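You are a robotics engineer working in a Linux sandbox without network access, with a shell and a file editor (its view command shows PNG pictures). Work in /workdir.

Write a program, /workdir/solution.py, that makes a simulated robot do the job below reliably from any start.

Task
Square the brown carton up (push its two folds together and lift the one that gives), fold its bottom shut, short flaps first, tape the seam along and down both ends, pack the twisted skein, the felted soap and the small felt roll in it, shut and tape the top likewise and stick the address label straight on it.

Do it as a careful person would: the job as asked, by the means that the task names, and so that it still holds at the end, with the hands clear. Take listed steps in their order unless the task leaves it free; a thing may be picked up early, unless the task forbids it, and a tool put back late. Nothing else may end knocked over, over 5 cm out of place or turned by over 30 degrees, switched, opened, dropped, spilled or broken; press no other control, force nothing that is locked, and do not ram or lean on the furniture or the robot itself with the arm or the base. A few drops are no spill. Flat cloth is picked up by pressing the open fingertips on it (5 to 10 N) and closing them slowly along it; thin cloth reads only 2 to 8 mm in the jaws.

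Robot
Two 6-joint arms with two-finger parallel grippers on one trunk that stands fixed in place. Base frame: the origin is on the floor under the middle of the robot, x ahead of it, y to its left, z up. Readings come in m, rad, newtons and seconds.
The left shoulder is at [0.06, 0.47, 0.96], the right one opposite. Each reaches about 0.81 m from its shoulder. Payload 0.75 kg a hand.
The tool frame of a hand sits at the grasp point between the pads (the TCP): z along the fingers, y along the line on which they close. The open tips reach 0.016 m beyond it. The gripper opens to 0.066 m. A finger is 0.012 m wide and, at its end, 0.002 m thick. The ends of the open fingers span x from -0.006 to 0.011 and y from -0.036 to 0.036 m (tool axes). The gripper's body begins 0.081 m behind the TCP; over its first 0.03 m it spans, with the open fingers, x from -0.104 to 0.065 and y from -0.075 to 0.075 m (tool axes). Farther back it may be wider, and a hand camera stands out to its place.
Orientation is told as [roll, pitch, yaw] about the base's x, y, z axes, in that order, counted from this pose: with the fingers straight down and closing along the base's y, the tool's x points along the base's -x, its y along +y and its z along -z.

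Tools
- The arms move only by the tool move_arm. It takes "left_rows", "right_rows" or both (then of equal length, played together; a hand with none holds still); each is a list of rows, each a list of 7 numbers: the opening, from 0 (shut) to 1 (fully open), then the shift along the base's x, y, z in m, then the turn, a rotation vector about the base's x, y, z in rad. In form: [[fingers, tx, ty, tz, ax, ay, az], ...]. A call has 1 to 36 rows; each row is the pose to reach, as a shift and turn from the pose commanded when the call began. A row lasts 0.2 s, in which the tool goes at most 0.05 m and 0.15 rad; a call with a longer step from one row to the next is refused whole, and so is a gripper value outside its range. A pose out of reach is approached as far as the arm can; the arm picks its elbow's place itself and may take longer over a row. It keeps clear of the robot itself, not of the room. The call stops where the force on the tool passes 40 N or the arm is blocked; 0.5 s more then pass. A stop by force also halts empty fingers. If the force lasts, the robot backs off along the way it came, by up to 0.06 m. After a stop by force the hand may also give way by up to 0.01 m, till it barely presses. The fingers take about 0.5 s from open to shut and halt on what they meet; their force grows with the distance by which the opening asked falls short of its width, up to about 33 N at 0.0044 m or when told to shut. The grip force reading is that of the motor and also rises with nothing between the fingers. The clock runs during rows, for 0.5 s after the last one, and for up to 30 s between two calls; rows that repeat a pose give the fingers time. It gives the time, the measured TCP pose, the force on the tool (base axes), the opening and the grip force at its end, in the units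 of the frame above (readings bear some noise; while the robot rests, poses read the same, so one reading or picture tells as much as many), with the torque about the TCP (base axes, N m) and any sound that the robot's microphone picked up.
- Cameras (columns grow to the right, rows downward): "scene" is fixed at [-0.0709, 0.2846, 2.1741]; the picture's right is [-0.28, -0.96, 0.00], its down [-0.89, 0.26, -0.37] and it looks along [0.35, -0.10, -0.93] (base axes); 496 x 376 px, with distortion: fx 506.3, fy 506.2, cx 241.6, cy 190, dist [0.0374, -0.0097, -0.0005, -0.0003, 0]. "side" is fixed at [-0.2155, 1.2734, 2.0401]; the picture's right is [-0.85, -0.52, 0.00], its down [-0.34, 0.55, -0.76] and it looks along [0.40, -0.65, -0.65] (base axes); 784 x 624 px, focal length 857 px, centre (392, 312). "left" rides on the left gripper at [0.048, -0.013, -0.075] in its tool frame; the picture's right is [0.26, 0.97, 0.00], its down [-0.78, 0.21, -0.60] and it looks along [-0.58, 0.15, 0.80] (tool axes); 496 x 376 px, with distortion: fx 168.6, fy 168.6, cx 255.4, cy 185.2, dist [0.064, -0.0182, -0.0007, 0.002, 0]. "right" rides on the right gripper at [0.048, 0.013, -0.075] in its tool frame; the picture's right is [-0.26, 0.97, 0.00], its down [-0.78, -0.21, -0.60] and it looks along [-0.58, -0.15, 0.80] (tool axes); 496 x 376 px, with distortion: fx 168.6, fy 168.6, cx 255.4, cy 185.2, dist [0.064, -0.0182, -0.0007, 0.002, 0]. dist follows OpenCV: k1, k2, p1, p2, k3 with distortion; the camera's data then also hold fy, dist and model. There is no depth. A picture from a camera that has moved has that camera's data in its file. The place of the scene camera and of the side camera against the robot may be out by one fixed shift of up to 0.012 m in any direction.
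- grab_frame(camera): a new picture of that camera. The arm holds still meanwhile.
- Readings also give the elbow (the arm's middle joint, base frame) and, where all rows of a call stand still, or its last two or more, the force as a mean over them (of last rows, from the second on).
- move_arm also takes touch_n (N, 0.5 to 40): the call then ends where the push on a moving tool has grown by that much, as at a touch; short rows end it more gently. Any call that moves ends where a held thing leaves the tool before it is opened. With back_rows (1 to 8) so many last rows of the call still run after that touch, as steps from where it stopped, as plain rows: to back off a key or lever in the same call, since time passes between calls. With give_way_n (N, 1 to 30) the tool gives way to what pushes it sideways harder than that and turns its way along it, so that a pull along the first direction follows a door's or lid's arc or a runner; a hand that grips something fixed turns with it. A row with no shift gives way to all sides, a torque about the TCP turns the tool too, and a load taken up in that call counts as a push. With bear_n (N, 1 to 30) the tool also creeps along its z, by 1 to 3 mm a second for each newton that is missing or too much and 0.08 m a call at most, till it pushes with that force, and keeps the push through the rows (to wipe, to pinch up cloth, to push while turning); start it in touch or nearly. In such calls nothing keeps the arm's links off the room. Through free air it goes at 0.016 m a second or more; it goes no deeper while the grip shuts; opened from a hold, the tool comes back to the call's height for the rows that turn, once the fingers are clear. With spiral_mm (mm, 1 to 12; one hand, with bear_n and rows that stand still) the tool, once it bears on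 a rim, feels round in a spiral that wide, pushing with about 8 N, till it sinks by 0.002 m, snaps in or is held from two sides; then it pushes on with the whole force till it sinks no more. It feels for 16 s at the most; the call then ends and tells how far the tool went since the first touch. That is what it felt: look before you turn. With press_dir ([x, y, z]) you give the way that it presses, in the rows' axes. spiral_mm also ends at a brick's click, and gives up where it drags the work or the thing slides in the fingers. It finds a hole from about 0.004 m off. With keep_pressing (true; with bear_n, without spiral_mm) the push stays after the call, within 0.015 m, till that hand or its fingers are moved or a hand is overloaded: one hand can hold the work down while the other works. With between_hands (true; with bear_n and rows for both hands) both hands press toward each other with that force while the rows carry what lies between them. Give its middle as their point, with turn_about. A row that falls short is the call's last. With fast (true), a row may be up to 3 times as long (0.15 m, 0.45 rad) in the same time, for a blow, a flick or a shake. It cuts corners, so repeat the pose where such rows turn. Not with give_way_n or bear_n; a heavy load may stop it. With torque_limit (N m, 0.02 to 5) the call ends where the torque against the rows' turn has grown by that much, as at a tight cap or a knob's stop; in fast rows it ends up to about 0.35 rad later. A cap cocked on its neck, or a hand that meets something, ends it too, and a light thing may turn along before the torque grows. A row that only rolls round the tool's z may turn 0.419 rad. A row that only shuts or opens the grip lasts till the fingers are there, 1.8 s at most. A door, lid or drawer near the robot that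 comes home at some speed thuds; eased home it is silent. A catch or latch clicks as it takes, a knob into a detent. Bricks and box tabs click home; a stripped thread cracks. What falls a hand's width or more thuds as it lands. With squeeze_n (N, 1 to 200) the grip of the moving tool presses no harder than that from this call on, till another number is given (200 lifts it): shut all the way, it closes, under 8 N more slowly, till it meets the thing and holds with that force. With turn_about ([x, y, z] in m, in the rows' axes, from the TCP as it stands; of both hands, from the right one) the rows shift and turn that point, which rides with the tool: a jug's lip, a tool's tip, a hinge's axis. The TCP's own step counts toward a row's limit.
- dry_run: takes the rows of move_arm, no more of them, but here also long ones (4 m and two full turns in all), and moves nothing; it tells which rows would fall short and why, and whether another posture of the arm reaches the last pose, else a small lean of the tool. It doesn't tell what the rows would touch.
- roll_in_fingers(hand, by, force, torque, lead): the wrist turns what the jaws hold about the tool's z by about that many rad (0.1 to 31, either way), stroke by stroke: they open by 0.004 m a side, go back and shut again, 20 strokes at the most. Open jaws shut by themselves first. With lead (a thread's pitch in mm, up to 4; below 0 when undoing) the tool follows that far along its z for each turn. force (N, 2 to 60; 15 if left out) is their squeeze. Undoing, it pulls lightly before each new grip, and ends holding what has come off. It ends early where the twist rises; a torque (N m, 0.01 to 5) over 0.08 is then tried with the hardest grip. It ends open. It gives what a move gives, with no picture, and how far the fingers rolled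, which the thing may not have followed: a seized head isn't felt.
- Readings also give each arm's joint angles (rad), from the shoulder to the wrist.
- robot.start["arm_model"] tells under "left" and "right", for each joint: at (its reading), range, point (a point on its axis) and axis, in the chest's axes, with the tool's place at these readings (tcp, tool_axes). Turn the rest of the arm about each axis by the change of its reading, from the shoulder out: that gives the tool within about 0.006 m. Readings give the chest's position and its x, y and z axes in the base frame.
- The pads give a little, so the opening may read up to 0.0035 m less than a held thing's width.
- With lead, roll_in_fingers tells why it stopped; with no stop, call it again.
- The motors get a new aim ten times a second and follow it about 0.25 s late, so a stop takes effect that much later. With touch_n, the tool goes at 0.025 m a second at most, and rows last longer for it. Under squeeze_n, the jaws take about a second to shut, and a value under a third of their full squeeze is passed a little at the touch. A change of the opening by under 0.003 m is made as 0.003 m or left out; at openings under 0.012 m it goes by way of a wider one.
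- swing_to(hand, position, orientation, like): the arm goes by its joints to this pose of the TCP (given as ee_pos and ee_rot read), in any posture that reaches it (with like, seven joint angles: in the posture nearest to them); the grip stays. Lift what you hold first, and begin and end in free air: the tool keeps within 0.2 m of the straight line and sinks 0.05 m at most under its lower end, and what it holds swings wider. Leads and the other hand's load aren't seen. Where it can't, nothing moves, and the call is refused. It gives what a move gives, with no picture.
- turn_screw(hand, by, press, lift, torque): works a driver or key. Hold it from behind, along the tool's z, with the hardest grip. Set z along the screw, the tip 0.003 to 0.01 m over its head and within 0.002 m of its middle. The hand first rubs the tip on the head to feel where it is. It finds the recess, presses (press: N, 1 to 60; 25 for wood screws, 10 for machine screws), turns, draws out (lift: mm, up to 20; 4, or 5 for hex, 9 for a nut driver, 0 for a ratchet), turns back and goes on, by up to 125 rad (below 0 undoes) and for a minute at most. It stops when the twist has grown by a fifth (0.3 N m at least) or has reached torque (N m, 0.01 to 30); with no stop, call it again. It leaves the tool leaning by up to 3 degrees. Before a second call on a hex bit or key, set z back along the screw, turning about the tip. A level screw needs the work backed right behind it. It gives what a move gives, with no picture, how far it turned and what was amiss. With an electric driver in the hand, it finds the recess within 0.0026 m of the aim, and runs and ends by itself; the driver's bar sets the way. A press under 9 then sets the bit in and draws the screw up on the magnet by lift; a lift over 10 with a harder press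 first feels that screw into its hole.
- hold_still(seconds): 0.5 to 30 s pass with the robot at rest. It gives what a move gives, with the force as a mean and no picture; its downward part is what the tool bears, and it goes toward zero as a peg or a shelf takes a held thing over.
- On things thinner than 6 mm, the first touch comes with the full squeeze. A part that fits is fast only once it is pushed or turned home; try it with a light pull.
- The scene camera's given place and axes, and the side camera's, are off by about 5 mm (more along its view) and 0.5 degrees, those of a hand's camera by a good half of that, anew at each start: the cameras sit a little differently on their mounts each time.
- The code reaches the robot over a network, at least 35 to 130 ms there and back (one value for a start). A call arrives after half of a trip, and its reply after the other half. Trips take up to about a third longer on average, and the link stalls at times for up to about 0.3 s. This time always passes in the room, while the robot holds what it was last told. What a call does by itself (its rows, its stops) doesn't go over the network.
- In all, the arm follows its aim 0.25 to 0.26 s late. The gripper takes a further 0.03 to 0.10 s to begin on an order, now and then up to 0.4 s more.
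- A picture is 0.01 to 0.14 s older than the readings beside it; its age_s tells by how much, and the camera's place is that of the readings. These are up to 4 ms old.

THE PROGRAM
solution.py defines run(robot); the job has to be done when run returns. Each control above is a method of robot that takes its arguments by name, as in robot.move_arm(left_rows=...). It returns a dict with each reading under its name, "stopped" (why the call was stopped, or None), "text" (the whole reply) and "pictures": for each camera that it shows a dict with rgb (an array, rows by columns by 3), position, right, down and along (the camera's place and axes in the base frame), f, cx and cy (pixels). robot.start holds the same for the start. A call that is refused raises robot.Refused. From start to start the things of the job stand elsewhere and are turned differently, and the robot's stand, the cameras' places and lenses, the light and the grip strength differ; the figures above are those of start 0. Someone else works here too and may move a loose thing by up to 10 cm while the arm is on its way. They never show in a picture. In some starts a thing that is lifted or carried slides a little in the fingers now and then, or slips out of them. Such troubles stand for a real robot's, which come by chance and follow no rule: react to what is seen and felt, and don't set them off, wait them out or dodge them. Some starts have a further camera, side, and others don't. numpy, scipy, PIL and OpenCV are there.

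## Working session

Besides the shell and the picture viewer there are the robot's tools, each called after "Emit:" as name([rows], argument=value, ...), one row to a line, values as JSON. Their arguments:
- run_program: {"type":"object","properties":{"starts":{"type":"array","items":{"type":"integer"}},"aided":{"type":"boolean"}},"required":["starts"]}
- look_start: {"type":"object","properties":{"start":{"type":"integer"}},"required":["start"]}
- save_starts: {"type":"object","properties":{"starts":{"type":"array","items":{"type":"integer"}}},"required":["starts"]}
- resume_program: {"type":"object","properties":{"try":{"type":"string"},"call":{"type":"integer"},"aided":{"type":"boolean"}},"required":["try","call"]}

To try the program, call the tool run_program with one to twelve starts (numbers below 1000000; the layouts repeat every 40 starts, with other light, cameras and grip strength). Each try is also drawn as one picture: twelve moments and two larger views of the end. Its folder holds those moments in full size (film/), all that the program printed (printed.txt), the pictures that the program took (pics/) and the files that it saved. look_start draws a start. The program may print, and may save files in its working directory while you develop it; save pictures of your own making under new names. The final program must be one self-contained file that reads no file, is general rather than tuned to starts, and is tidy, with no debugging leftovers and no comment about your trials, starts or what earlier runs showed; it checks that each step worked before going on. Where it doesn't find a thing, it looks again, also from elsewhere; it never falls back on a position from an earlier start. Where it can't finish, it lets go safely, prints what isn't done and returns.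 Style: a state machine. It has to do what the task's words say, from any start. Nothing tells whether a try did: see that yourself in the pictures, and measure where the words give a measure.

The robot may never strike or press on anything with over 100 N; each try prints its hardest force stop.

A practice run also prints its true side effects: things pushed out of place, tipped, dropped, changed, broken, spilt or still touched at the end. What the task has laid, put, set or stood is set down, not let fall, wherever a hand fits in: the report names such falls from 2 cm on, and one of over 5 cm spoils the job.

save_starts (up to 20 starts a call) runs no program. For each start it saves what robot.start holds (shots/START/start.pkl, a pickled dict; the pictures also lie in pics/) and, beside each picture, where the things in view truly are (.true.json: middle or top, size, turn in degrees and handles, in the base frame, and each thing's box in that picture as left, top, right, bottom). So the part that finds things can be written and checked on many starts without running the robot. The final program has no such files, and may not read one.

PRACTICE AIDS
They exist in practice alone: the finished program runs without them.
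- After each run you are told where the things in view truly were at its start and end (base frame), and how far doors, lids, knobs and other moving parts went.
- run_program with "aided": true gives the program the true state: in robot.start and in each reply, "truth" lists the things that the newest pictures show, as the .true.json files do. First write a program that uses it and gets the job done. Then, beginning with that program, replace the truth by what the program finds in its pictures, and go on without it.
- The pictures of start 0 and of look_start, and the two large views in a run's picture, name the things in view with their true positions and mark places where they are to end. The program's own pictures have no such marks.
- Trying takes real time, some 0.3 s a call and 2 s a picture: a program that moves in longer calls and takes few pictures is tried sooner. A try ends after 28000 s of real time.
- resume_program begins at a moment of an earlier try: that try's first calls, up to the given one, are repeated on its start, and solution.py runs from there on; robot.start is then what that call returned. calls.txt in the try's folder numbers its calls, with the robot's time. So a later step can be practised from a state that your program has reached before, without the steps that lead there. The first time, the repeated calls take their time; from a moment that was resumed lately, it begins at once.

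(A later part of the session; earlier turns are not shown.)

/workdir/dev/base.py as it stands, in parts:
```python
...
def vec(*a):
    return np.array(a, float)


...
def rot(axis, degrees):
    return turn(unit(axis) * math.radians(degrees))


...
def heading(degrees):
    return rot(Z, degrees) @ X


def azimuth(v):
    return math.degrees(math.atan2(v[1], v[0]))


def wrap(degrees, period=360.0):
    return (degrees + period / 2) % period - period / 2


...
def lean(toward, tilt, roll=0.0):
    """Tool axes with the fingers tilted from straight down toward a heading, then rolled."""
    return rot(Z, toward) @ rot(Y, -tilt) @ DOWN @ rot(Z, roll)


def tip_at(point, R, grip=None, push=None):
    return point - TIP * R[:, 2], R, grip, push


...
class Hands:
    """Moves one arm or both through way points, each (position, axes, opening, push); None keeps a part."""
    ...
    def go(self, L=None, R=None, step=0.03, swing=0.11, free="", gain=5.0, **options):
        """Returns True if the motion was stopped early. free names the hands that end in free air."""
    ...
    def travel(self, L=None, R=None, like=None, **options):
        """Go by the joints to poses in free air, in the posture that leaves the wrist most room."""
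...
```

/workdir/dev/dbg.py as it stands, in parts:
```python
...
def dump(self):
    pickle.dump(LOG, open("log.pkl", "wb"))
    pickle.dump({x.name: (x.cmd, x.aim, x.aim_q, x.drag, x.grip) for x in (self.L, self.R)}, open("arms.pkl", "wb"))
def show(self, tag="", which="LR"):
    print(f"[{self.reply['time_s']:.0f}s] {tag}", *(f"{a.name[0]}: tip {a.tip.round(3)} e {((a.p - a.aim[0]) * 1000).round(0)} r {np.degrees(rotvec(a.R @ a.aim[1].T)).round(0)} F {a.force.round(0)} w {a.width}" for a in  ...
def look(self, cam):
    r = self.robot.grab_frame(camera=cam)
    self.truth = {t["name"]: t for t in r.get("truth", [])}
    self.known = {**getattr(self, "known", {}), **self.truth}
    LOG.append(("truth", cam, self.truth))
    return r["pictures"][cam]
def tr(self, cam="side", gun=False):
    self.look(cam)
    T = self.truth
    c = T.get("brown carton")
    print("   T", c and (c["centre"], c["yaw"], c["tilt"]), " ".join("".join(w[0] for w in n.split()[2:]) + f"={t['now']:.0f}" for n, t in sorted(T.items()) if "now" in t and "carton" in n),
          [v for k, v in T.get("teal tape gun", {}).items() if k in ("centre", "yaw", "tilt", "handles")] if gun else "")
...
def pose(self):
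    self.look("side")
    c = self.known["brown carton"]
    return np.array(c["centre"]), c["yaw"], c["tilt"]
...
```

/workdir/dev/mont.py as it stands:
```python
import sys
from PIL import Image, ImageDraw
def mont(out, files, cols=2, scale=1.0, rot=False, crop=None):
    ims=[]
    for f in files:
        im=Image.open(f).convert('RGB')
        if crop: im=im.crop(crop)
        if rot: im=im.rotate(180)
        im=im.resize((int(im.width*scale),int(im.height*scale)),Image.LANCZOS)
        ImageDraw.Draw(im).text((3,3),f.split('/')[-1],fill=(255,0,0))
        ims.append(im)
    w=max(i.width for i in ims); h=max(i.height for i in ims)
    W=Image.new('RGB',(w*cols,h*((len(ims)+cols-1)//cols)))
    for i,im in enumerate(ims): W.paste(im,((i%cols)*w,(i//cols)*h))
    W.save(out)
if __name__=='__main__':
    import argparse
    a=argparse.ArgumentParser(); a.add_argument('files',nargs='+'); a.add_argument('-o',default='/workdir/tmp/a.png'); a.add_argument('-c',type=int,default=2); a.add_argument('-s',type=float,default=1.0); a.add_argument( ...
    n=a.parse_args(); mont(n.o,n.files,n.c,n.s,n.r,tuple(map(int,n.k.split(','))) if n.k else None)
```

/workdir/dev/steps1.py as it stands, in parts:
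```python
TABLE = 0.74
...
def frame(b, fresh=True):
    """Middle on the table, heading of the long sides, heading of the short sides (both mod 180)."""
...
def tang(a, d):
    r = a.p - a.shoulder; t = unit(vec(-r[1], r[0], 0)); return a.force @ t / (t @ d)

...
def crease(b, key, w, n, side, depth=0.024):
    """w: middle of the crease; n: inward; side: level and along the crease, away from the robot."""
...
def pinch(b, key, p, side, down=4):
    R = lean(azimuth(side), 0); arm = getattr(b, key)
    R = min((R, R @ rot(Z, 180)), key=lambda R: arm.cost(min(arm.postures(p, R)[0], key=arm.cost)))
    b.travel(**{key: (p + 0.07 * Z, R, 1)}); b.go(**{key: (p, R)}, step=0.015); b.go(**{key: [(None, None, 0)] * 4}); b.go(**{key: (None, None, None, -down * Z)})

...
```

Emit:
resume_program(try="052_start2", call=236, aided=true)

```text
start 2: the program ran to its end; ended at 360 s after 72 calls; force stops 0; side effects: order front bottom is still touched; picture: runs/053_start2/film.png
truly, at the start (base frame, m): brown carton middle [0.379, 0.138, 0.742], turned -82.0 degrees; twisted skein middle [0.294, 0.369, 0.758], turned -112.0 degrees; brown carton inside top [0.335, 0.132, 0.813], turned -82.0 degrees; felted soap middle [0.41, 0.369, 0.756], turned 144.0 degrees; small felt roll middle [0.496, 0.365, 0.759], turned -94.0 degrees; address label middle [0.541, -0.487, 0.815], turned -92.0 degrees; brown carton back bottom flap middle [0.312, -0.013, 0.751], turned to 0.0 degrees (shut 90.0, open 0.0); brown carton back wall middle [0.398, -0.001, 0.751], turned to 178.0 degrees (shut 90.0, open 0.0); leaflet middle [0.634, 0.27, 0.887], turned -90.0 degrees; brown carton left wall middle [0.374, 0.172, 0.748], turned to 2.0 degrees (shut 90.0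, open 0.0); brown carton left top flap middle [0.456, 0.184, 0.748], turned to 0.0 degrees (shut 90.0, open 0.0); brown carton front bottom flap middle [0.293, 0.126, 0.742], turned to 0.0 degrees (shut 90.0, open 0.0); brown carton left bottom flap middle [0.292, 0.161, 0.748], turned to 0.0 degrees (shut 90.0, open 0.0); brown carton back top flap middle [0.483, 0.011, 0.751], turned to 0.0 degrees (shut 90.0, open 0.0); brown carton front top flap middle [0.464, 0.149, 0.742], turned to 0.0 degrees (shut 90.0, open 0.0); teal tape gun middle [0.481, -0.309, 0.769], turned -6.0 degrees
truly, at the end (base frame, m): brown carton middle [0.494, 0.119, 0.857], turned 148.0 degrees; twisted skein middle [0.294, 0.369, 0.758], turned -112.0 degrees; brown carton inside top [0.462, 0.068, 0.917], turned 148.0 degrees; felted soap middle [0.41, 0.369, 0.756], turned 144.0 degrees; small felt roll middle [0.5, 0.368, 0.759], turned -89.0 degrees; address label middle [0.541, -0.487, 0.815], turned -92.0 degrees; brown carton front bottom flap middle [0.482, 0.099, 0.914], turned to 90.3 degrees (shut 90.0, open 0.0); brown carton right bottom flap middle [0.397, 0.106, 0.911], turned to 104.0 degrees (shut 90.0, open 0.0); brown carton back bottom flap middle [0.439, 0.043, 0.931], turned to 90.5 degrees (shut 90.0, open 0.0); brown carton right wall middle [0.364, 0.118, 0.874], turned to 87.2 degrees (shut 90.0, open 0.0); brown carton back top flap middle [0.404, -0.013, 0.806], turned to 0.3 degrees (shut 90.0, open 0.0); brown carton back wall middle [0.414, 0.004, 0.89], turned to 92.8 degrees (shut 90.0, open 0.0); brown carton left bottom flap middle [0.521, 0.034, 0.917], turned to 92.5 degrees (shut 90.0, open 0.0); brown carton front top flap middle [0.482, 0.1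, 0.774], turned to 4.7 degrees (shut 90.0, open 0.0); brown carton left wall middle [0.545, 0.005, 0.874], turned to 87.2 degrees (shut 90.0, open 0.0); brown carton right top flap middle [0.354, 0.102, 0.793], turned to 0.0 degrees (shut 90.0, open 0.0)
truly, parts that move: brown carton back bottom flap turns from 90 (shut) to 0 (open) degrees: 0 at the start, 0 to 90.7 on the way, 90.5 at the end; brown carton back wall turns from 90 (shut) to 0 (open) degrees: 178 at the start, 92.7 to 178 on the way, 92.8 at the end; brown carton left wall turns from 90 (shut) to 0 (open) degrees: 2 at the start, 2 to 87.3 on the way, 87.2 at the end; brown carton left top flap turns from 90 (shut) to 0 (open) degrees: 0 at the start, 0 to 0 on the way, -0 at the end; brown carton front bottom flap turns from 90 (shut) to 0 (open) degrees: 0 at the start, 0 to 90.4 on the way, 90.3 at the end; brown carton left bottom flap turns from 90 (shut) to 0 (open) degrees: 0 at the start, 0 to 93.9 on the way, 92.5 at the end; brown carton back top flap turns from 90 (shut) to 0 (open) degrees: 0 at the start, -0.7 to 0.5 on the way, 0.3 at the end; brown carton front top flap turns from 90 (shut) to 0 (open) degrees: 0 at the start, -0.5 to 4.7 on the way, 4.7 at the end
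[289s] flat: -15.2 12.3 z 0.891 l: tip [0.41  0.083 0.896] e [ 1.  3. -4.] r [ 0. -0.  0.] F [13.  7. -6.] w 0.066 r: tip [ 0.352 -0.052  0.901] e [3. 2. 1.] r [ 0.  1. -0.] F [-1. -6. -7.] w 0.0659
    later (array([0.415, 0.083, 0.891]), 156.0, 88)
[302s] lean30: -13.4 16.2 z 0.861 l: tip [0.417 0.089 0.892] e [ 4.  4. -3.] r [1. 1. 1.] F [ 6. 12. -5.] w 0.066 r: tip [ 0.355 -0.051  0.892] e [ 1. -1. -3.] r [ 0.  1. -1.] F [ -6. -13.  -6.] w 0.0659
    later (array([0.418, 0.088, 0.861]), 157.0, 90)
[315s] lean30 shut: -11.0 1.7 z 0.861 l: tip [0.42  0.091 0.891] e [ 5.  0. -4.] r [ 0. -0.  0.] F [ 6.  8. -4.] w 0.0 r: tip [ 0.348 -0.037  0.894] e [-10.   7.  -1.] r [-0. -0.  2.] F [ -6. -10.  -5.] w 0.0
    later (array([0.438, 0.077, 0.861]), 143.0, 90)
  STOP stopped in row 9 (left hand): the arm was blocked (hand on something outside); the commanded pose is now the measured one
  STOP stopped in row 9 (left hand): the arm was blocked (hand on something outside); the commanded pose is now the measured one
[330s] lean30 20N: -0.3 7.8 z 0.861 l: tip [0.442 0.085 0.896] e [0. 0. 0.] r [0. 0. 0.] F [-1.  1.  2.] w 0.0659 r: tip [ 0.352 -0.034  0.898] e [0. 0. 0.] r [0. 0. 0.] F [-1. -1.  3.] w 0.066
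    later (array([0.444, 0.086, 0.861]), 144.0, 90)
  STOP stopped in row 9 (left hand): the arm was blocked (hand on something outside); the commanded pose is now the measured one
[343s] corner V: -10.4 0.4 z 0.904 l: tip [0.379 0.118 0.902] e [ 14. -10.   7.] r [-1. -1. -4.] F [ 4. 11. -2.] w 0.0659 r: tip [0.296 0.007 0.865] e [  5. -21. -28.] r [-2.  7.  3.] F [ -5. -10.  -9.] w 0.066
    later (array([0.429, 0.1  , 0.904]), 162.0, 102)
[356s] top V: -1.0 -2.3 z 0.861 l: tip [0.434 0.1   0.897] e [ 17.  15. -33.] r [10.  6. 34.] F [-5.  6.  1.] w 0.066 r: tip [ 0.335 -0.037  0.86 ] e [-34. -12. -66.] r [-55. -60. 100.] F [-4. -6.  1.] w 0.066
    later (array([0.462, 0.094, 0.861]), 147.0, 90)
```

```bash
cd /workdir/dev; cat > e32.py <<'E'
def run(robot):
    b = Hands(robot); b.L.grip = 1; b.R.grip = 1
    def trial(beta, roll, grip, force, z0=0.115):
        c, ya, yb = frame(b); e = heading(ya + 90); s = heading(ya)
        def hands(z, gap, f):
            out = {}
            for key, k in (("L", 1), ("R", -1)):
                R = lean(azimuth(k * e), 90 - beta, roll * k)
                out[key] = tip_at(c + z * Z - k * (0.0735 + gap) * e, R, grip, k * f * e)
            return out
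        b.travel(**hands(z0 + 0.02, 0.04, 0))
        b.go(**hands(z0, 0.003, 0), step=0.01); b.go(**hands(z0, 0, force), step=0.01)
        b.go(**hands(z0 + 0.035, 0, force), step=0.01); p = b.pose()
        print(f"beta {beta} roll {roll} grip {grip}: {tang(b.L, e):.1f} {tang(b.R, e):.1f} z {p[0][2]} yaw {ya} -> {p[1]} tilt {p[2]}", b.L.q.round(1), b.R.q.round(1))
        b.go(**hands(z0, 0, force), step=0.01); b.go(**hands(z0, 0, 0)); b.go(**hands(z0, 0.04, 0), free="LR")
    for beta, roll, grip in ((5, 0, 0), (12, 0, 1), (19, 0, 1), (12, 60, 0), (12, 90, 0), (20, 90, 0), (12, 90, 1), (20, 90, 1), (30, 90, 1), (14, 130, 0), (22, 140, 1)):
        trial(beta, roll, grip, 10)
    b.dump()
E
cat base.py dbg.py gunlib.py steps1.py e32.py > ../solution.py
```

```text
(no output)
```

Emit:
resume_program(try="052_start2", call=236, aided=true)

```text
start 2: the program ran to its end; ended at 404 s after 100 calls; force stops 1, the hardest at 55 N; side effects: order leaflet is still touched; picture: runs/054_start2/film.png
truly, at the start (base frame, m): brown carton middle [0.379, 0.138, 0.742], turned -82.0 degrees; twisted skein middle [0.294, 0.369, 0.758], turned -112.0 degrees; brown carton inside top [0.335, 0.132, 0.813], turned -82.0 degrees; felted soap middle [0.41, 0.369, 0.756], turned 144.0 degrees; small felt roll middle [0.496, 0.365, 0.759], turned -94.0 degrees; address label middle [0.541, -0.487, 0.815], turned -92.0 degrees; brown carton back bottom flap middle [0.312, -0.013, 0.751], turned to 0.0 degrees (shut 90.0, open 0.0); brown carton back wall middle [0.398, -0.001, 0.751], turned to 178.0 degrees (shut 90.0, open 0.0); leaflet middle [0.634, 0.27, 0.887], turned -90.0 degrees; brown carton left wall middle [0.374, 0.172, 0.748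], turned to 2.0 degrees (shut 90.0, open 0.0); brown carton left top flap middle [0.456, 0.184, 0.748], turned to 0.0 degrees (shut 90.0, open 0.0); brown carton front bottom flap middle [0.293, 0.126, 0.742], turned to 0.0 degrees (shut 90.0, open 0.0); brown carton left bottom flap middle [0.292, 0.161, 0.748], turned to 0.0 degrees (shut 90.0, open 0.0); brown carton back top flap middle [0.483, 0.011, 0.751], turned to 0.0 degrees (shut 90.0, open 0.0); brown carton front top flap middle [0.464, 0.149, 0.742], turned to 0.0 degrees (shut 90.0, open 0.0); teal tape gun middle [0.481, -0.309, 0.769], turned -6.0 degrees
truly, at the end (base frame, m): brown carton middle [0.433, 0.08, 0.861], turned 119.0 degrees; twisted skein middle [0.294, 0.369, 0.758], turned -112.0 degrees; brown carton inside top [0.37, 0.046, 0.906], turned 119.0 degrees; felted soap middle [0.41, 0.369, 0.756], turned 144.0 degrees; small felt roll middle [0.496, 0.365, 0.759], turned -94.0 degrees; address label middle [0.541, -0.487, 0.815], turned -92.0 degrees; brown carton back wall middle [0.304, 0.017, 0.861], turned to 92.8 degrees (shut 90.0, open 0.0); brown carton front bottom flap middle [0.402, 0.063, 0.912], turned to 90.3 degrees (shut 90.0, open 0.0); brown carton back bottom flap middle [0.335, 0.034, 0.912], turned to 90.5 degrees (shut 90.0, open 0.0); brown carton back top flap middle [0.305, 0.017, 0.775], turned to 1.5 degrees (shut 90.0, open 0.0); brown carton right bottom flap middle [0.333, 0.111, 0.9], turned to 103.6 degrees (shut 90.0, open 0.0); brown carton front top flap middle [0.433, 0.08, 0.775], turned to 0.1 degrees (shut 90.0, open 0.0); brown carton right wall middle [0.318, 0.142, 0.861], turned to 87.2 degrees (shut 90.0, open 0.0); brown carton left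 bottom flap middle [0.404, -0.013, 0.907], turned to 92.4 degrees (shut 90.0, open 0.0); brown carton left wall middle [0.42, -0.046, 0.861], turned to 87.2 degrees (shut 90.0, open 0.0); brown carton left top flap middle [0.42, -0.046, 0.779], turned to -0.0 degrees (shut 90.0, open 0.0)
truly, parts that move: brown carton back bottom flap turns from 90 (shut) to 0 (open) degrees: 0 at the start, 0 to 90.6 on the way, 90.5 at the end; brown carton back wall turns from 90 (shut) to 0 (open) degrees: 178 at the start, 92.7 to 178 on the way, 92.8 at the end; brown carton left wall turns from 90 (shut) to 0 (open) degrees: 2 at the start, 2 to 87.3 on the way, 87.2 at the end; brown carton left top flap turns from 90 (shut) to 0 (open) degrees: 0 at the start, 0 to 0 on the way, -0 at the end; brown carton front bottom flap turns from 90 (shut) to 0 (open) degrees: 0 at the start, 0 to 90.4 on the way, 90.3 at the end; brown carton left bottom flap turns from 90 (shut) to 0 (open) degrees: 0 at the start, 0 to 93.9 on the way, 92.4 at the end; brown carton back top flap turns from 90 (shut) to 0 (open) degrees: 0 at the start, -6.4 to 9.1 on the way, 1.5 at the end; brown carton front top flap turns from 90 (shut) to 0 (open) degrees: 0 at the start, -0.6 to 6.9 on the way, 0.1 at the end
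]
  REACH left short by 0.061 going to [0.446 0.142 0.858] q [ 0.31  0.9   1.4   1.32  1.53 -3.05]
beta 12 roll 90 grip 0: -13.8 -11.9 z 0.891 yaw 152.0 -> 147.0 tilt 88 [0.4 0.8 1.4 1.3 1.5 2.5] [ 0.9  0.4  2.2 -0.2 -0.9 -1.5]
beta 20 roll 90 grip 0: -11.7 -19.2 z 0.861 yaw 149.0 -> 143.0 tilt 90 [0.4 0.8 1.3 1.2 1.5 2.6] [ 1.   0.4  2.2 -0.1 -0.7 -1.5]
beta 12 roll 90 grip 1: -16.4 36.8 z 0.889 yaw 142.0 -> 137.0 tilt 87 [0.4 1.  1.1 1.3 1.7 2.6] [ 1.1  0.5  2.2  0.2 -0.9 -1.7]
beta 20 roll 90 grip 1: -6.2 7.6 z 0.861 yaw 139.0 -> 137.0 tilt 90 [0.4 1.  1.  1.1 1.7 2.7] [ 1.1  0.4  2.1  0.4 -0.6 -1.8]
  STOP stopped in row 2 (left hand): the arm was blocked (hand on something outside); the commanded pose is now the measured one
  TEXT the left wrist leant on something, up to 5 N
beta 30 roll 90 grip 1: -6.5 10.8 z 0.901 yaw 137.0 -> 133.0 tilt 108 [0.4 1.1 0.7 1.  1.8 2.8] [ 1.1  0.4  1.9  0.8 -0.3 -2.2]
  REACH left short by 0.008 going to [0.518 0.16  0.88 ] q [0.31 1.22 0.43 0.97 1.89 2.81]
  REACH left short by 0.018 going to [0.487 0.121 0.926] q [0.36 1.22 0.43 1.23 1.95 2.15]
  TEXT the left wrist leant on something, up to 5 N
  REACH left short by 0.004 going to [0.46  0.096 0.869] q [0.42 1.22 0.65 1.21 1.84 2.03]
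  REACH left short by 0.002 going to [0.457 0.094 0.865] q [0.42 1.22 0.66 1.21 1.84 2.02]
beta 14 roll 130 grip 0: -1.4 2.3 z 0.861 yaw 134.0 -> 119.0 tilt 90 [0.4 1.2 0.6 1.2 1.9 2.1] [ 1.2  0.3  2.3  0.6 -0.8 -2.4]
  REACH left short by 0.002 going to [0.457 0.094 0.865] q [0.42 1.22 0.66 1.21 1.84 2.02]
  REACH left short by 0.002 going to [0.457 0.094 0.865] q [0.42 1.22 0.66 1.21 1.84 2.02]
  REACH left short by 0.028 going to [0.489 0.121 0.923] q [0.36 1.22 0.43 1.22 1.93 2.12]
  REACH left short by 0.009 going to [0.448 0.129 0.902] q [0.43 1.22 0.43 1.04 2.09 1.87]
  REACH left short by 0.038 going to [0.438 0.102 0.899] q [0.48 1.22 0.43 1.04 2.04 1.86]
  REACH left short by 0.036 going to [0.436 0.1   0.899] q [0.48 1.22 0.43 1.04 2.03 1.87]
  REACH left short by 0.024 going to [0.433 0.102 0.905] q [0.48 1.22 0.43 1.07 2.06 1.92]
beta 22 roll 140 grip 1: -5.5 3.2 z 0.861 yaw 119.0 -> 119.0 tilt 90 [0.5 1.2 0.5 1.1 2.  2. ] [ 1.2  0.3  2.3  0.5 -0.8 -2.4]
  REACH left short by 0.036 going to [0.436 0.1   0.899] q [0.48 1.22 0.43 1.04 2.03 1.87]
  REACH left short by 0.036 going to [0.436 0.1   0.899] q [0.48 1.22 0.43 1.04 2.03 1.87]
  REACH left short by 0.059 going to [0.45  0.128 0.899] q [0.43 1.22 0.43 1.02 2.08 1.84]
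```

```bash
cd /workdir; grep -v REACH runs/054_start2/printed.txt | head -12
```

```text
beta 5 roll 0 grip 0: -13.6 3.6 z 0.89 yaw 156.0 -> 151.0 tilt 88 [ 0.4  0.8  1.5  1.5  1.5 -2.3] [ 0.9  0.5  2.3 -0.4 -1.1  0.1]
beta 12 roll 0 grip 1: -13.6 7.2 z 0.89 yaw 153.0 -> 153.0 tilt 88 [ 0.4  0.8  1.4  1.4  1.5 -2.2] [ 0.9  0.4  2.3 -0.3 -0.9  0.1]
beta 19 roll 0 grip 1: -14.3 9.8 z 0.861 yaw 153.0 -> 153.0 tilt 90 [ 0.4  0.8  1.4  1.3  1.4 -2.2] [ 0.9  0.4  2.2 -0.3 -0.7  0.2]
  STOP stopped in row 11 (left hand): the force on the tool passed its limit at 55 N (the readings are from after the stop); the commanded pose is now the measured one
beta 12 roll 60 grip 0: -13.8 -6.4 z 0.893 yaw 154.0 -> 151.0 tilt 90 [ 0.4  0.8  1.4  1.4  1.5 -3. ] [ 0.9  0.4  2.2 -0.3 -0.9 -0.9]
beta 12 roll 90 grip 0: -13.8 -11.9 z 0.891 yaw 152.0 -> 147.0 tilt 88 [0.4 0.8 1.4 1.3 1.5 2.5] [ 0.9  0.4  2.2 -0.2 -0.9 -1.5]
beta 20 roll 90 grip 0: -11.7 -19.2 z 0.861 yaw 149.0 -> 143.0 tilt 90 [0.4 0.8 1.3 1.2 1.5 2.6] [ 1.   0.4  2.2 -0.1 -0.7 -1.5]
beta 12 roll 90 grip 1: -16.4 36.8 z 0.889 yaw 142.0 -> 137.0 tilt 87 [0.4 1.  1.1 1.3 1.7 2.6] [ 1.1  0.5  2.2  0.2 -0.9 -1.7]
beta 20 roll 90 grip 1: -6.2 7.6 z 0.861 yaw 139.0 -> 137.0 tilt 90 [0.4 1.  1.  1.1 1.7 2.7] [ 1.1  0.4  2.1  0.4 -0.6 -1.8]
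  STOP stopped in row 2 (left hand): the arm was blocked (hand on something outside); the commanded pose is now the measured one
  TEXT the left wrist leant on something, up to 5 N
beta 30 roll 90 grip 1: -6.5 10.8 z 0.901 yaw 137.0 -> 133.0 tilt 108 [0.4 1.1 0.7 1.  1.8 2.8] [ 1.1  0.4  1.9  0.8 -0.3 -2.2]
```

```bash
cd /workdir/dev; cat >> steps1.py <<'E'

def tip_on_end(b, c, ya, force=10.0, grip=0.7, z0=0.13, off=0.05):
    s = heading(ya); e = heading(ya + 90)
    def hands(phi, gap, f, up=0.0):
        t = math.radians(phi); out = {}
        g = c + (0.11 * phi / 90 - off) * s + (z0 * math.cos(t) + (0.107 + off) * math.sin(t) + up) * Z
        for key, k in (("L", 1), ("R", -1)):
            R = lean(azimuth(k * e), 86, k * (phi - 30))
            out[key] = tip_at(g - k * (0.0735 + gap) * e, R, grip, k * f * e)
        return out
    def go(poses, **k):
        return b.go(L=[p["L"] for p in poses], R=[p["R"] for p in poses], **k)
    b.travel(**hands(0, 0.05, 0, 0.05)); b.joints()
    go([hands(0, 0.025, 0)], free="LR")
    go([hands(0, 0.003, 0), hands(0, 0, force)], step=0.01); b.show("squeezed"); b.tr()
    go([hands(phi, 0, force, 0.015) for phi in (0, 15, 30, 45)], step=0.02); b.show("45"); b.tr(); b.joints()
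    go([hands(phi, 0, force, 0.015) for phi in (60, 75, 90)], step=0.02); b.show("90"); b.tr(); b.joints()
    go([hands(90, 0, force, -0.004)], step=0.008); b.show("down"); b.tr()
    go([hands(90, 0, 0, -0.004), hands(90, 0.04, 0)], step=0.01, free="LR"); b.tr()
    go([hands(90, 0.05, 0, 0.12)], free="LR")
    return c + (0.11 - off + 0.1745 - z0) * s

def set_upright(b, foot, ya, goal, goal_ya, tilt=55, roll=180):
    s = heading(ya); e = heading(ya + 90)
    p = foot - 0.15 * s + 0.137 * Z + 0.072 * e; R = lean(ya, tilt, roll)
    b.travel(R=(p - 0.06 * R[:, 2] + 0.05 * Z, R, 1)); b.joints()
    b.go(R=(p - 0.05 * R[:, 2], R), free="R")
    b.go(R=(p, R), step=0.015); b.show("at flap", "R")
    b.go(R=[(None, None, 0)] * 4); b.show("pinched", "R"); b.tr()
    end = goal + 0.03 * heading(goal_ya) + 0.072 * heading(goal_ya + 90)
    def at(phi, up):
        t = math.radians(phi); q = p + (end - p) * phi / 90; q[2] = TABLE + 0.137 * math.cos(t) + 0.15 * math.sin(t) + up
        return q, rot(Z, (goal_ya - ya) * phi / 90) @ rot(e, phi) @ R
    for part in ((0, 15, 30), (45, 60), (75, 90)):
        b.go(R=[at(phi, 0.03) for phi in part], step=0.025); b.show(part[-1], "R"); b.tr(); b.joints()
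    b.go(R=(*at(90, 0), None, -2 * Z), step=0.01); b.show("down", "R"); b.tr()
    b.go(R=[(None, None, 1, 0 * Z)] * 3); b.tr()
    b.go(R=(b.R.aim[0] - 0.07 * b.R.aim[1][:, 2],), free="R"); b.tr()
E
cat > e33.py <<'E'
def run(robot):
    b = Hands(robot); b.L.grip = 1; b.R.grip = 1
    c, ya, yb = frame(b)
    foot = tip_on_end(b, c, ya)
    b.travel(L=(vec(0.3, 0.3, 1.05), lean(-30, 0), 1))
    set_upright(b, foot, ya, vec(0.37, 0.02, TABLE), 150)
    b.look("scene"); b.dump()
E
cat base.py dbg.py gunlib.py steps1.py e33.py > ../solution.py
```

```text
(no output)
```

Emit:
resume_program(try="052_start2", call=236, aided=true)

```text
start 2: the program ran to its end; ended at 334 s after 34 calls; force stops 0; side effects: none; picture: runs/055_start2/film.png
truly, at the start (base frame, m): brown carton middle [0.379, 0.138, 0.742], turned -82.0 degrees; twisted skein middle [0.294, 0.369, 0.758], turned -112.0 degrees; brown carton inside top [0.335, 0.132, 0.813], turned -82.0 degrees; felted soap middle [0.41, 0.369, 0.756], turned 144.0 degrees; small felt roll middle [0.496, 0.365, 0.759], turned -94.0 degrees; address label middle [0.541, -0.487, 0.815], turned -92.0 degrees; brown carton back bottom flap middle [0.312, -0.013, 0.751], turned to 0.0 degrees (shut 90.0, open 0.0); brown carton back wall middle [0.398, -0.001, 0.751], turned to 178.0 degrees (shut 90.0, open 0.0); leaflet middle [0.634, 0.27, 0.887], turned -90.0 degrees; brown carton left wall middle [0.374, 0.172, 0.748], turned to 2.0 degrees (shut 90.0, open 0.0); brown carton left top flap middle [0.456, 0.184, 0.748], turned to 0.0 degrees (shut 90.0, open 0.0); brown carton front bottom flap middle [0.293, 0.126, 0.742], turned to 0.0 degrees (shut 90.0, open 0.0); brown carton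 left bottom flap middle [0.292, 0.161, 0.748], turned to 0.0 degrees (shut 90.0, open 0.0); brown carton back top flap middle [0.483, 0.011, 0.751], turned to 0.0 degrees (shut 90.0, open 0.0); brown carton front top flap middle [0.464, 0.149, 0.742], turned to 0.0 degrees (shut 90.0, open 0.0); teal tape gun middle [0.481, -0.309, 0.769], turned -6.0 degrees
truly, at the end (base frame, m): brown carton middle [0.371, 0.111, 0.792], turned -27.0 degrees; twisted skein middle [0.294, 0.369, 0.758], turned -112.0 degrees; felted soap middle [0.41, 0.369, 0.756], turned 144.0 degrees; small felt roll middle [0.496, 0.365, 0.759], turned -94.0 degrees; address label middle [0.541, -0.487, 0.815], turned -92.0 degrees; brown carton back top flap middle [0.312, -0.021, 0.879], turned to -0.2 degrees (shut 90.0, open 0.0); brown carton left top flap middle [0.253, 0.09, 0.874], turned to 12.8 degrees (shut 90.0, open 0.0); brown carton back wall middle [0.312, -0.021, 0.792], turned to 92.7 degrees (shut 90.0, open 0.0); brown carton front top flap middle [0.371, 0.11, 0.879], turned to 1.3 degrees (shut 90.0, open 0.0); brown carton left wall middle [0.246, 0.093, 0.792], turned to 87.3 degrees (shut 90.0, open 0.0); brown carton right top flap middle [0.436, -0.003, 0.875], turned to 1.2 degrees (shut 90.0, open 0.0); brown carton back bottom flap middle [0.328, 0.011, 0.742], turned to 90.6 degrees (shut 90.0, open 0.0); brown carton left bottom flap middle [0.279, 0.078, 0.747], turned to 92.3 degrees (shut 90.0, open 0.0); brown carton right wall middle [0.437, -0.003, 0.792], turned to 87.3 degrees (shut 90.0, open 0.0); brown carton front bottom flap middle [0.355, 0.079, 0.742], turned to 90.4 degrees (shut 90.0, open 0.0); brown carton right bottom flap middle [0.405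, 0.011, 0.753], turned to 101.7 degrees (shut 90.0, open 0.0)
truly, parts that move: brown carton back bottom flap turns from 90 (shut) to 0 (open) degrees: 0 at the start, 0 to 90.6 on the way, 90.6 at the end; brown carton back wall turns from 90 (shut) to 0 (open) degrees: 178 at the start, 92.7 to 178 on the way, 92.7 at the end; brown carton left wall turns from 90 (shut) to 0 (open) degrees: 2 at the start, 2 to 87.3 on the way, 87.3 at the end; brown carton left top flap turns from 90 (shut) to 0 (open) degrees: 0 at the start, 0 to 12.8 on the way, 12.8 at the end; brown carton front bottom flap turns from 90 (shut) to 0 (open) degrees: 0 at the start, 0 to 90.4 on the way, 90.4 at the end; brown carton left bottom flap turns from 90 (shut) to 0 (open) degrees: 0 at the start, 0 to 93.9 on the way, 92.3 at the end; brown carton back top flap turns from 90 (shut) to 0 (open) degrees: 0 at the start, -1.4 to 2.2 on the way, -0.2 at the end; brown carton front top flap turns from 90 (shut) to 0 (open) degrees: 0 at the start, 0 to 1.3 on the way, 1.3 at the end
[-3. 18.  5.] w 0.0465 r: tip [ 0.305 -0.03   0.907] e [10. -0. 13.] r [ 1. -1. -1.] F [ -5. -15.  12.] w 0.0462
   T ([0.365, 0.106, 0.859], 149.0, 90) bbf=91 btf=1 bw=93 fbf=90 ftf=1 lbf=94 ltf=-0 lw=87 rbf=104 rw=87 
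  REACH left short by 0.100 going to [0.377 0.155 0.898] q [ 0.32  0.7   1.8   1.45  1.57 -3.05]
  REACH right short by 0.221 going to [ 0.271 -0.081  0.898] q [ 1.01  0.44  2.49  2.99  1.3  -3.05]
   T ([0.365, 0.102, 0.848], -117.0, 87) bbf=91 btf=1 bw=93 fbf=90 ftf=1 lbf=93 ltf=0 lw=87 rbf=103 rw=87 
  REACH left short by 0.040 going to [0.381 0.165 1.018] q [ 0.3   0.42  1.78  1.44  1.63 -3.05]
  REACH right short by 0.201 going to [ 0.267 -0.09   1.018] q [ 1.   -0.06  2.5   2.94  0.82 -3.05]
   q [ 0.62 -0.21  1.82 -0.01  1.53  0.09] [0.53 1.09 0.38 0.91 2.13 1.27]
  REACH right short by 0.008 going to [ 0.422 -0.092  0.905] q [0.55 1.16 0.43 0.86 2.04 1.18]
[322s] at flap r: tip [ 0.378 -0.067  0.86 ] e [-1. -1. -8.] r [-1.  1. -0.] F [14.  9. -3.] w 0.066
[323s] pinched r: tip [ 0.377 -0.067  0.86 ] e [-2. -0. -8.] r [-1.  1. -0.] F [13.  8. -0.] w 0.0023
   T ([0.347, 0.102, 0.855], -157.0, 90) bbf=91 btf=-0 bw=93 ftf=1 lbf=93 ltf=13 lw=87 rbf=103 rtf=1 rw=87 
[326s] 30 r: tip [ 0.357 -0.054  0.941] e [-0.  0. -8.] r [-1.  1. -0.] F [11. 10.  0.] w 0.0023
   T ([0.344, 0.111, 0.897], -24.0, 89) bbf=91 btf=-0 bw=93 ftf=1 lbf=92 ltf=13 lw=87 rbf=103 rtf=1 rw=87 
   q [ 0.62 -0.21  1.82 -0.01  1.53  0.09] [0.78 0.7  0.93 0.42 1.68 1.25]
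[328s] 60 r: tip [ 0.335 -0.041  0.945] e [-2.  2. -7.] r [-0.  1. -0.] F [ 7. 12. -0.] w 0.0023
   T ([0.353, 0.114, 0.873], -25.0, 89) bbf=91 btf=-1 bw=93 fbf=90 ftf=1 lbf=92 ltf=13 lw=87 rbf=102 rtf=1 rw=87 
   q [ 0.62 -0.21  1.82 -0.01  1.53  0.09] [ 1.03  0.56  1.07 -0.08  1.51  1.53]
[330s] 90 r: tip [ 0.313 -0.031  0.905] e [-3.  1. -2.] r [0. 1. 0.] F [0. 1. 0.] w 0.0024
   T ([0.369, 0.11, 0.821], -26.0, 88) bbf=91 btf=-1 bw=93 fbf=90 ftf=1 lbf=92 ltf=13 lw=87 rbf=102 rtf=1 rw=87 
   q [ 0.62 -0.21  1.82 -0.01  1.53  0.09] [ 1.28  0.66  1.16 -0.58  1.49  1.9 ]
[331s] down r: tip [ 0.314 -0.032  0.875] e [-2.  0. -2.] r [ 0.  0. -0.] F [-1.  0.  5.] w 0.0023
   T ([0.371, 0.11, 0.795], -27.0, 90) bbf=91 btf=-0 bw=93 fbf=90 ftf=1 lbf=92 ltf=13 lw=87 rbf=102 rtf=1 rw=87 
   T ([0.371, 0.111, 0.792], -27.0, 90) bbf=91 btf=-0 bw=93 fbf=90 ftf=1 lbf=92 ltf=13 lw=87 rbf=102 rtf=1 rw=87 
   T ([0.371, 0.111, 0.792], -27.0, 90) bbf=91 btf=-0 bw=93 fbf=90 ftf=1 lbf=92 ltf=13 lw=87 rbf=102 rtf=1 rw=87
```

```bash
cd /workdir; head -22 runs/055_start2/printed.txt | cut -c1-260; cd runs/055_start2/pics; ls *.png | tr '\n' ' '; python3 /workdir/dev/mont.py -c 4 -s 1.2 -k 220,170,540,500 $(ls *side.png | sed -n '2,13p')
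```

```text
   q [ 0.32  0.9   1.22  1.46  1.62 -1.62] [ 0.59  0.36  2.39  2.52  1.15 -2.39]
[289s] squeezed l: tip [0.453 0.06  0.871] e [-2.  1.  1.] r [-0.  0.  0.] F [13.  8.  1.] w 0.0464 r: tip [ 0.396 -0.074  0.872] e [1. 1. 2.] r [-0.  0.  0.] F [-10. -16.   5.] w 0.046
   T ([0.413, 0.08, 0.861], 156.0, 90) bbf=91 btf=-1 bw=93 fbf=90 ftf=1 lbf=94 ltf=-0 lw=87 rbf=104 rw=87 
  REACH right short by 0.033 going to [ 0.338 -0.067  0.959] q [ 0.84  0.29  2.32  2.77  0.99 -3.05]
[292s] 45 l: tip [0.404 0.083 0.955] e [ 0.  1. -3.] r [-0.  0. -0.] F [12.  6. -4.] w 0.0461 r: tip [ 0.354 -0.056  0.957] e [ 9. -3. -1.] r [-1.  0. -1.] F [ 2. -7. -7.] w 0.046
   T ([0.387, 0.091, 0.917], 158.0, 86) bbf=91 btf=-1 bw=93 fbf=90 ftf=1 lbf=94 ltf=-0 lw=87 rbf=104 rw=87 
   q [ 0.42  0.69  1.55  1.52  1.53 -2.49] [ 0.82  0.29  2.31  2.76  0.97 -3.04]
  REACH left short by 0.092 going to [0.36  0.119 0.913] q [ 0.42  0.66  1.81  1.53  1.52 -3.05]
  REACH right short by 0.217 going to [ 0.288 -0.045  0.913] q [ 1.03  0.43  2.36  3.01  1.15 -3.05]
[294s] 90 l: tip [0.353 0.107 0.912] e [-0.  3.  0.] r [-1. -1. -1.] F [ 5. 14.  1.] w 0.0466 r: tip [ 0.303 -0.031  0.924] e [ 9. -1. 11.] r [ 1. -1. -1.] F [ -5. -14.  11.] w 0.046
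   T ([0.358, 0.106, 0.872], 160.0, 88) bbf=91 btf=2 bw=93 fbf=90 ftf=1 lbf=94 ltf=-0 lw=87 rbf=104 rw=87 
   q [ 0.41  0.66  1.81  1.52  1.53 -3.07] [ 1.01  0.41  2.35  3.01  1.14 -3.06]
  REACH left short by 0.100 going to [0.36  0.119 0.894] q [ 0.42  0.71  1.8   1.53  1.52 -3.05]
  REACH right short by 0.219 going to [ 0.288 -0.045  0.894] q [ 1.03  0.5   2.34  3.01  1.21 -3.05]
[297s] down l: tip [0.354 0.108 0.894] e [1. 4. 1.] r [-0. -0. -0.] F [-3. 18.  5.] w 0.0465 r: tip [ 0.305 -0.03   0.907] e [10. -0. 13.] r [ 1. -1. -1.] F [ -5. -15.  12.] w 0.0462
   T ([0.365, 0.106, 0.859], 149.0, 90) bbf=91 btf=1 bw=93 fbf=90 ftf=1 lbf=94 ltf=-0 lw=87 rbf=104 rw=87 
  REACH left short by 0.100 going to [0.377 0.155 0.898] q [ 0.32  0.7   1.8   1.45  1.57 -3.05]
  REACH right short by 0.221 going to [ 0.271 -0.081  0.898] q [ 1.01  0.44  2.49  2.99  1.3  -3.05]
   T ([0.365, 0.102, 0.848], -117.0, 87) bbf=91 btf=1 bw=93 fbf=90 ftf=1 lbf=93 ltf=0 lw=87 rbf=103 rw=87 
  REACH left short by 0.040 going to [0.381 0.165 1.018] q [ 0.3   0.42  1.78  1.44  1.63 -3.05]
  REACH right short by 0.201 going to [ 0.267 -0.09   1.018] q [ 1.   -0.06  2.5   2.94  0.82 -3.05]
   q [ 0.62 -0.21  1.82 -0.01  1.53  0.09] [0.53 1.09 0.38 0.91 2.13 1.27]
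286_side.png 287_side.png 291_side.png 293_side.png 296_side.png 298_side.png 300_side.png 309_side.png 311_side.png 314_side.png 316_side.png 318_side.png 320_side.png 322_side.png 323_scene.png 
```

View /workdir/tmp/a.png

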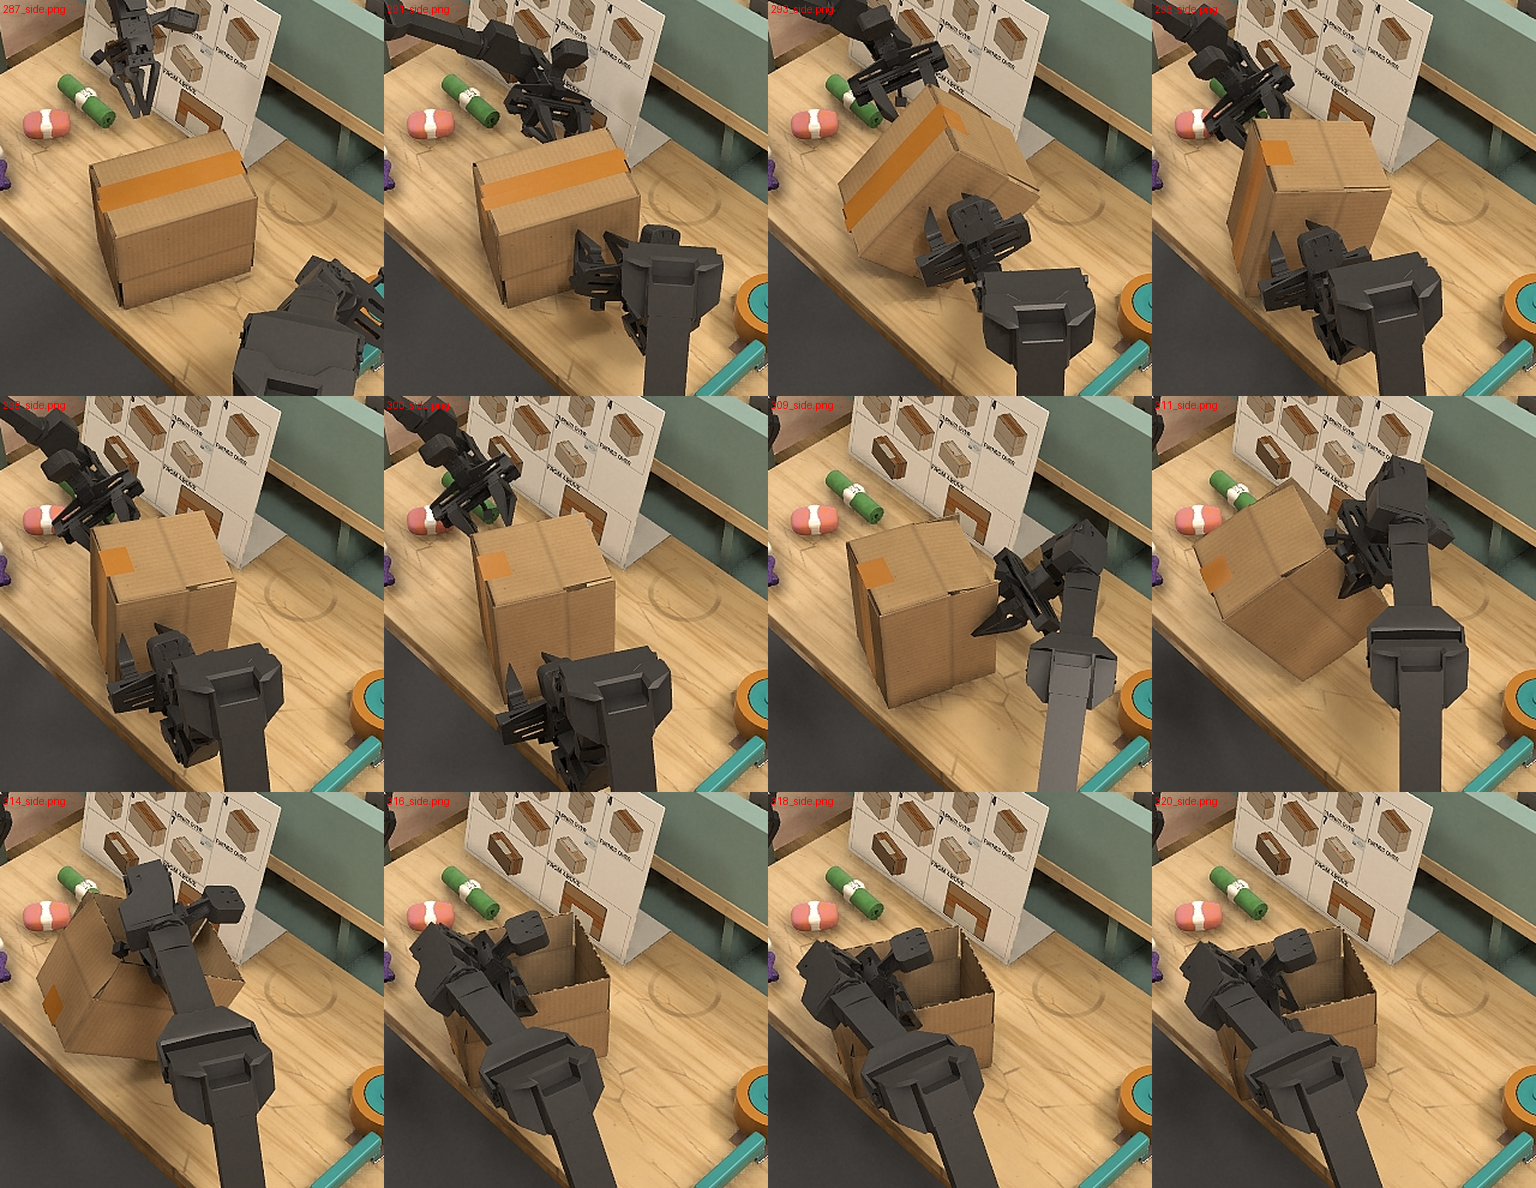

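```bash
cd /workdir/dev; tail -4 ../runs/055_start2/calls.txt; cat > e34.py <<'E'
def upright(b):
    for cam in ("side", "scene"):
        b.look(cam)
    T = b.known
    c = (np.array(T["brown carton"]["centre"]) + np.array(T["brown carton back wall"]["centre"])) / 2; c[2] = TABLE
    ya = T["brown carton"]["yaw"]
    return c, 180 + wrap(ya, 180)
def run(robot):
    b = Hands(robot); b.L.grip = 1; b.R.grip = 1
    b.travel(R=(vec(0.3, -0.2, 1.05), lean(30, 0), 1))
    c, ya = upright(b); s = heading(ya); e = heading(ya + 90); print(c, ya)
    pinch(b, "L", c - 0.072 * e + 0.05 * s + 0.15 * Z, s); b.show("pinch", "L"); b.joints()
    w = c - 0.105 * s + 0.099 * Z
    crease(b, "R", w, s, -e); b.joints()
    R = b.R.aim[1]
    def at(x, z, grip=1):
        return tip_at(w - 0.028 * e + (x - 0.036) * s + z * Z, R, grip)
    b.go(R=[at(0.036, -0.024, g) for g in (0.3, 0.6, 1, 1)]); b.go(R=at(0.042, 0.06)); b.tr()
    b.go(R=[at(0.125, 0.05, 0), at(0.125, -0.015, 0), at(0.10, -0.02, 0)], step=0.015); b.tr()
    def arc(th, r, off, k):
        t = math.radians(th)
        return at(0.036 + r * math.sin(t) - off * math.cos(t), r * math.cos(t) + off * math.sin(t), 0)
    b.go(R=[arc(t, 0.055, -0.012, 1) for t in (90, 70, 50, 30, 10, -10, -25)], step=0.015); b.tr()
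    b.go(R=at(0.03, 0.12, 0)); b.tr()
    for end in (90, 105, 120):
        b.go(R=[at(-0.02, 0.12, 0), at(-0.02, 0.05, 0)])
        b.go(R=[arc(t, 0.05, 0.005, 1) for t in range(0, end + 1, 15)], step=0.015); b.tr()
        b.go(R=at(0.07, 0.12, 0)); b.tr()
    b.dump()
E
cat base.py dbg.py gunlib.py steps1.py e34.py > ../solution.py
```

```text
267 332.2 s grab_frame
268 333.4 s move_arm
269 333.5 s grab_frame
270 333.6 s grab_frame
```

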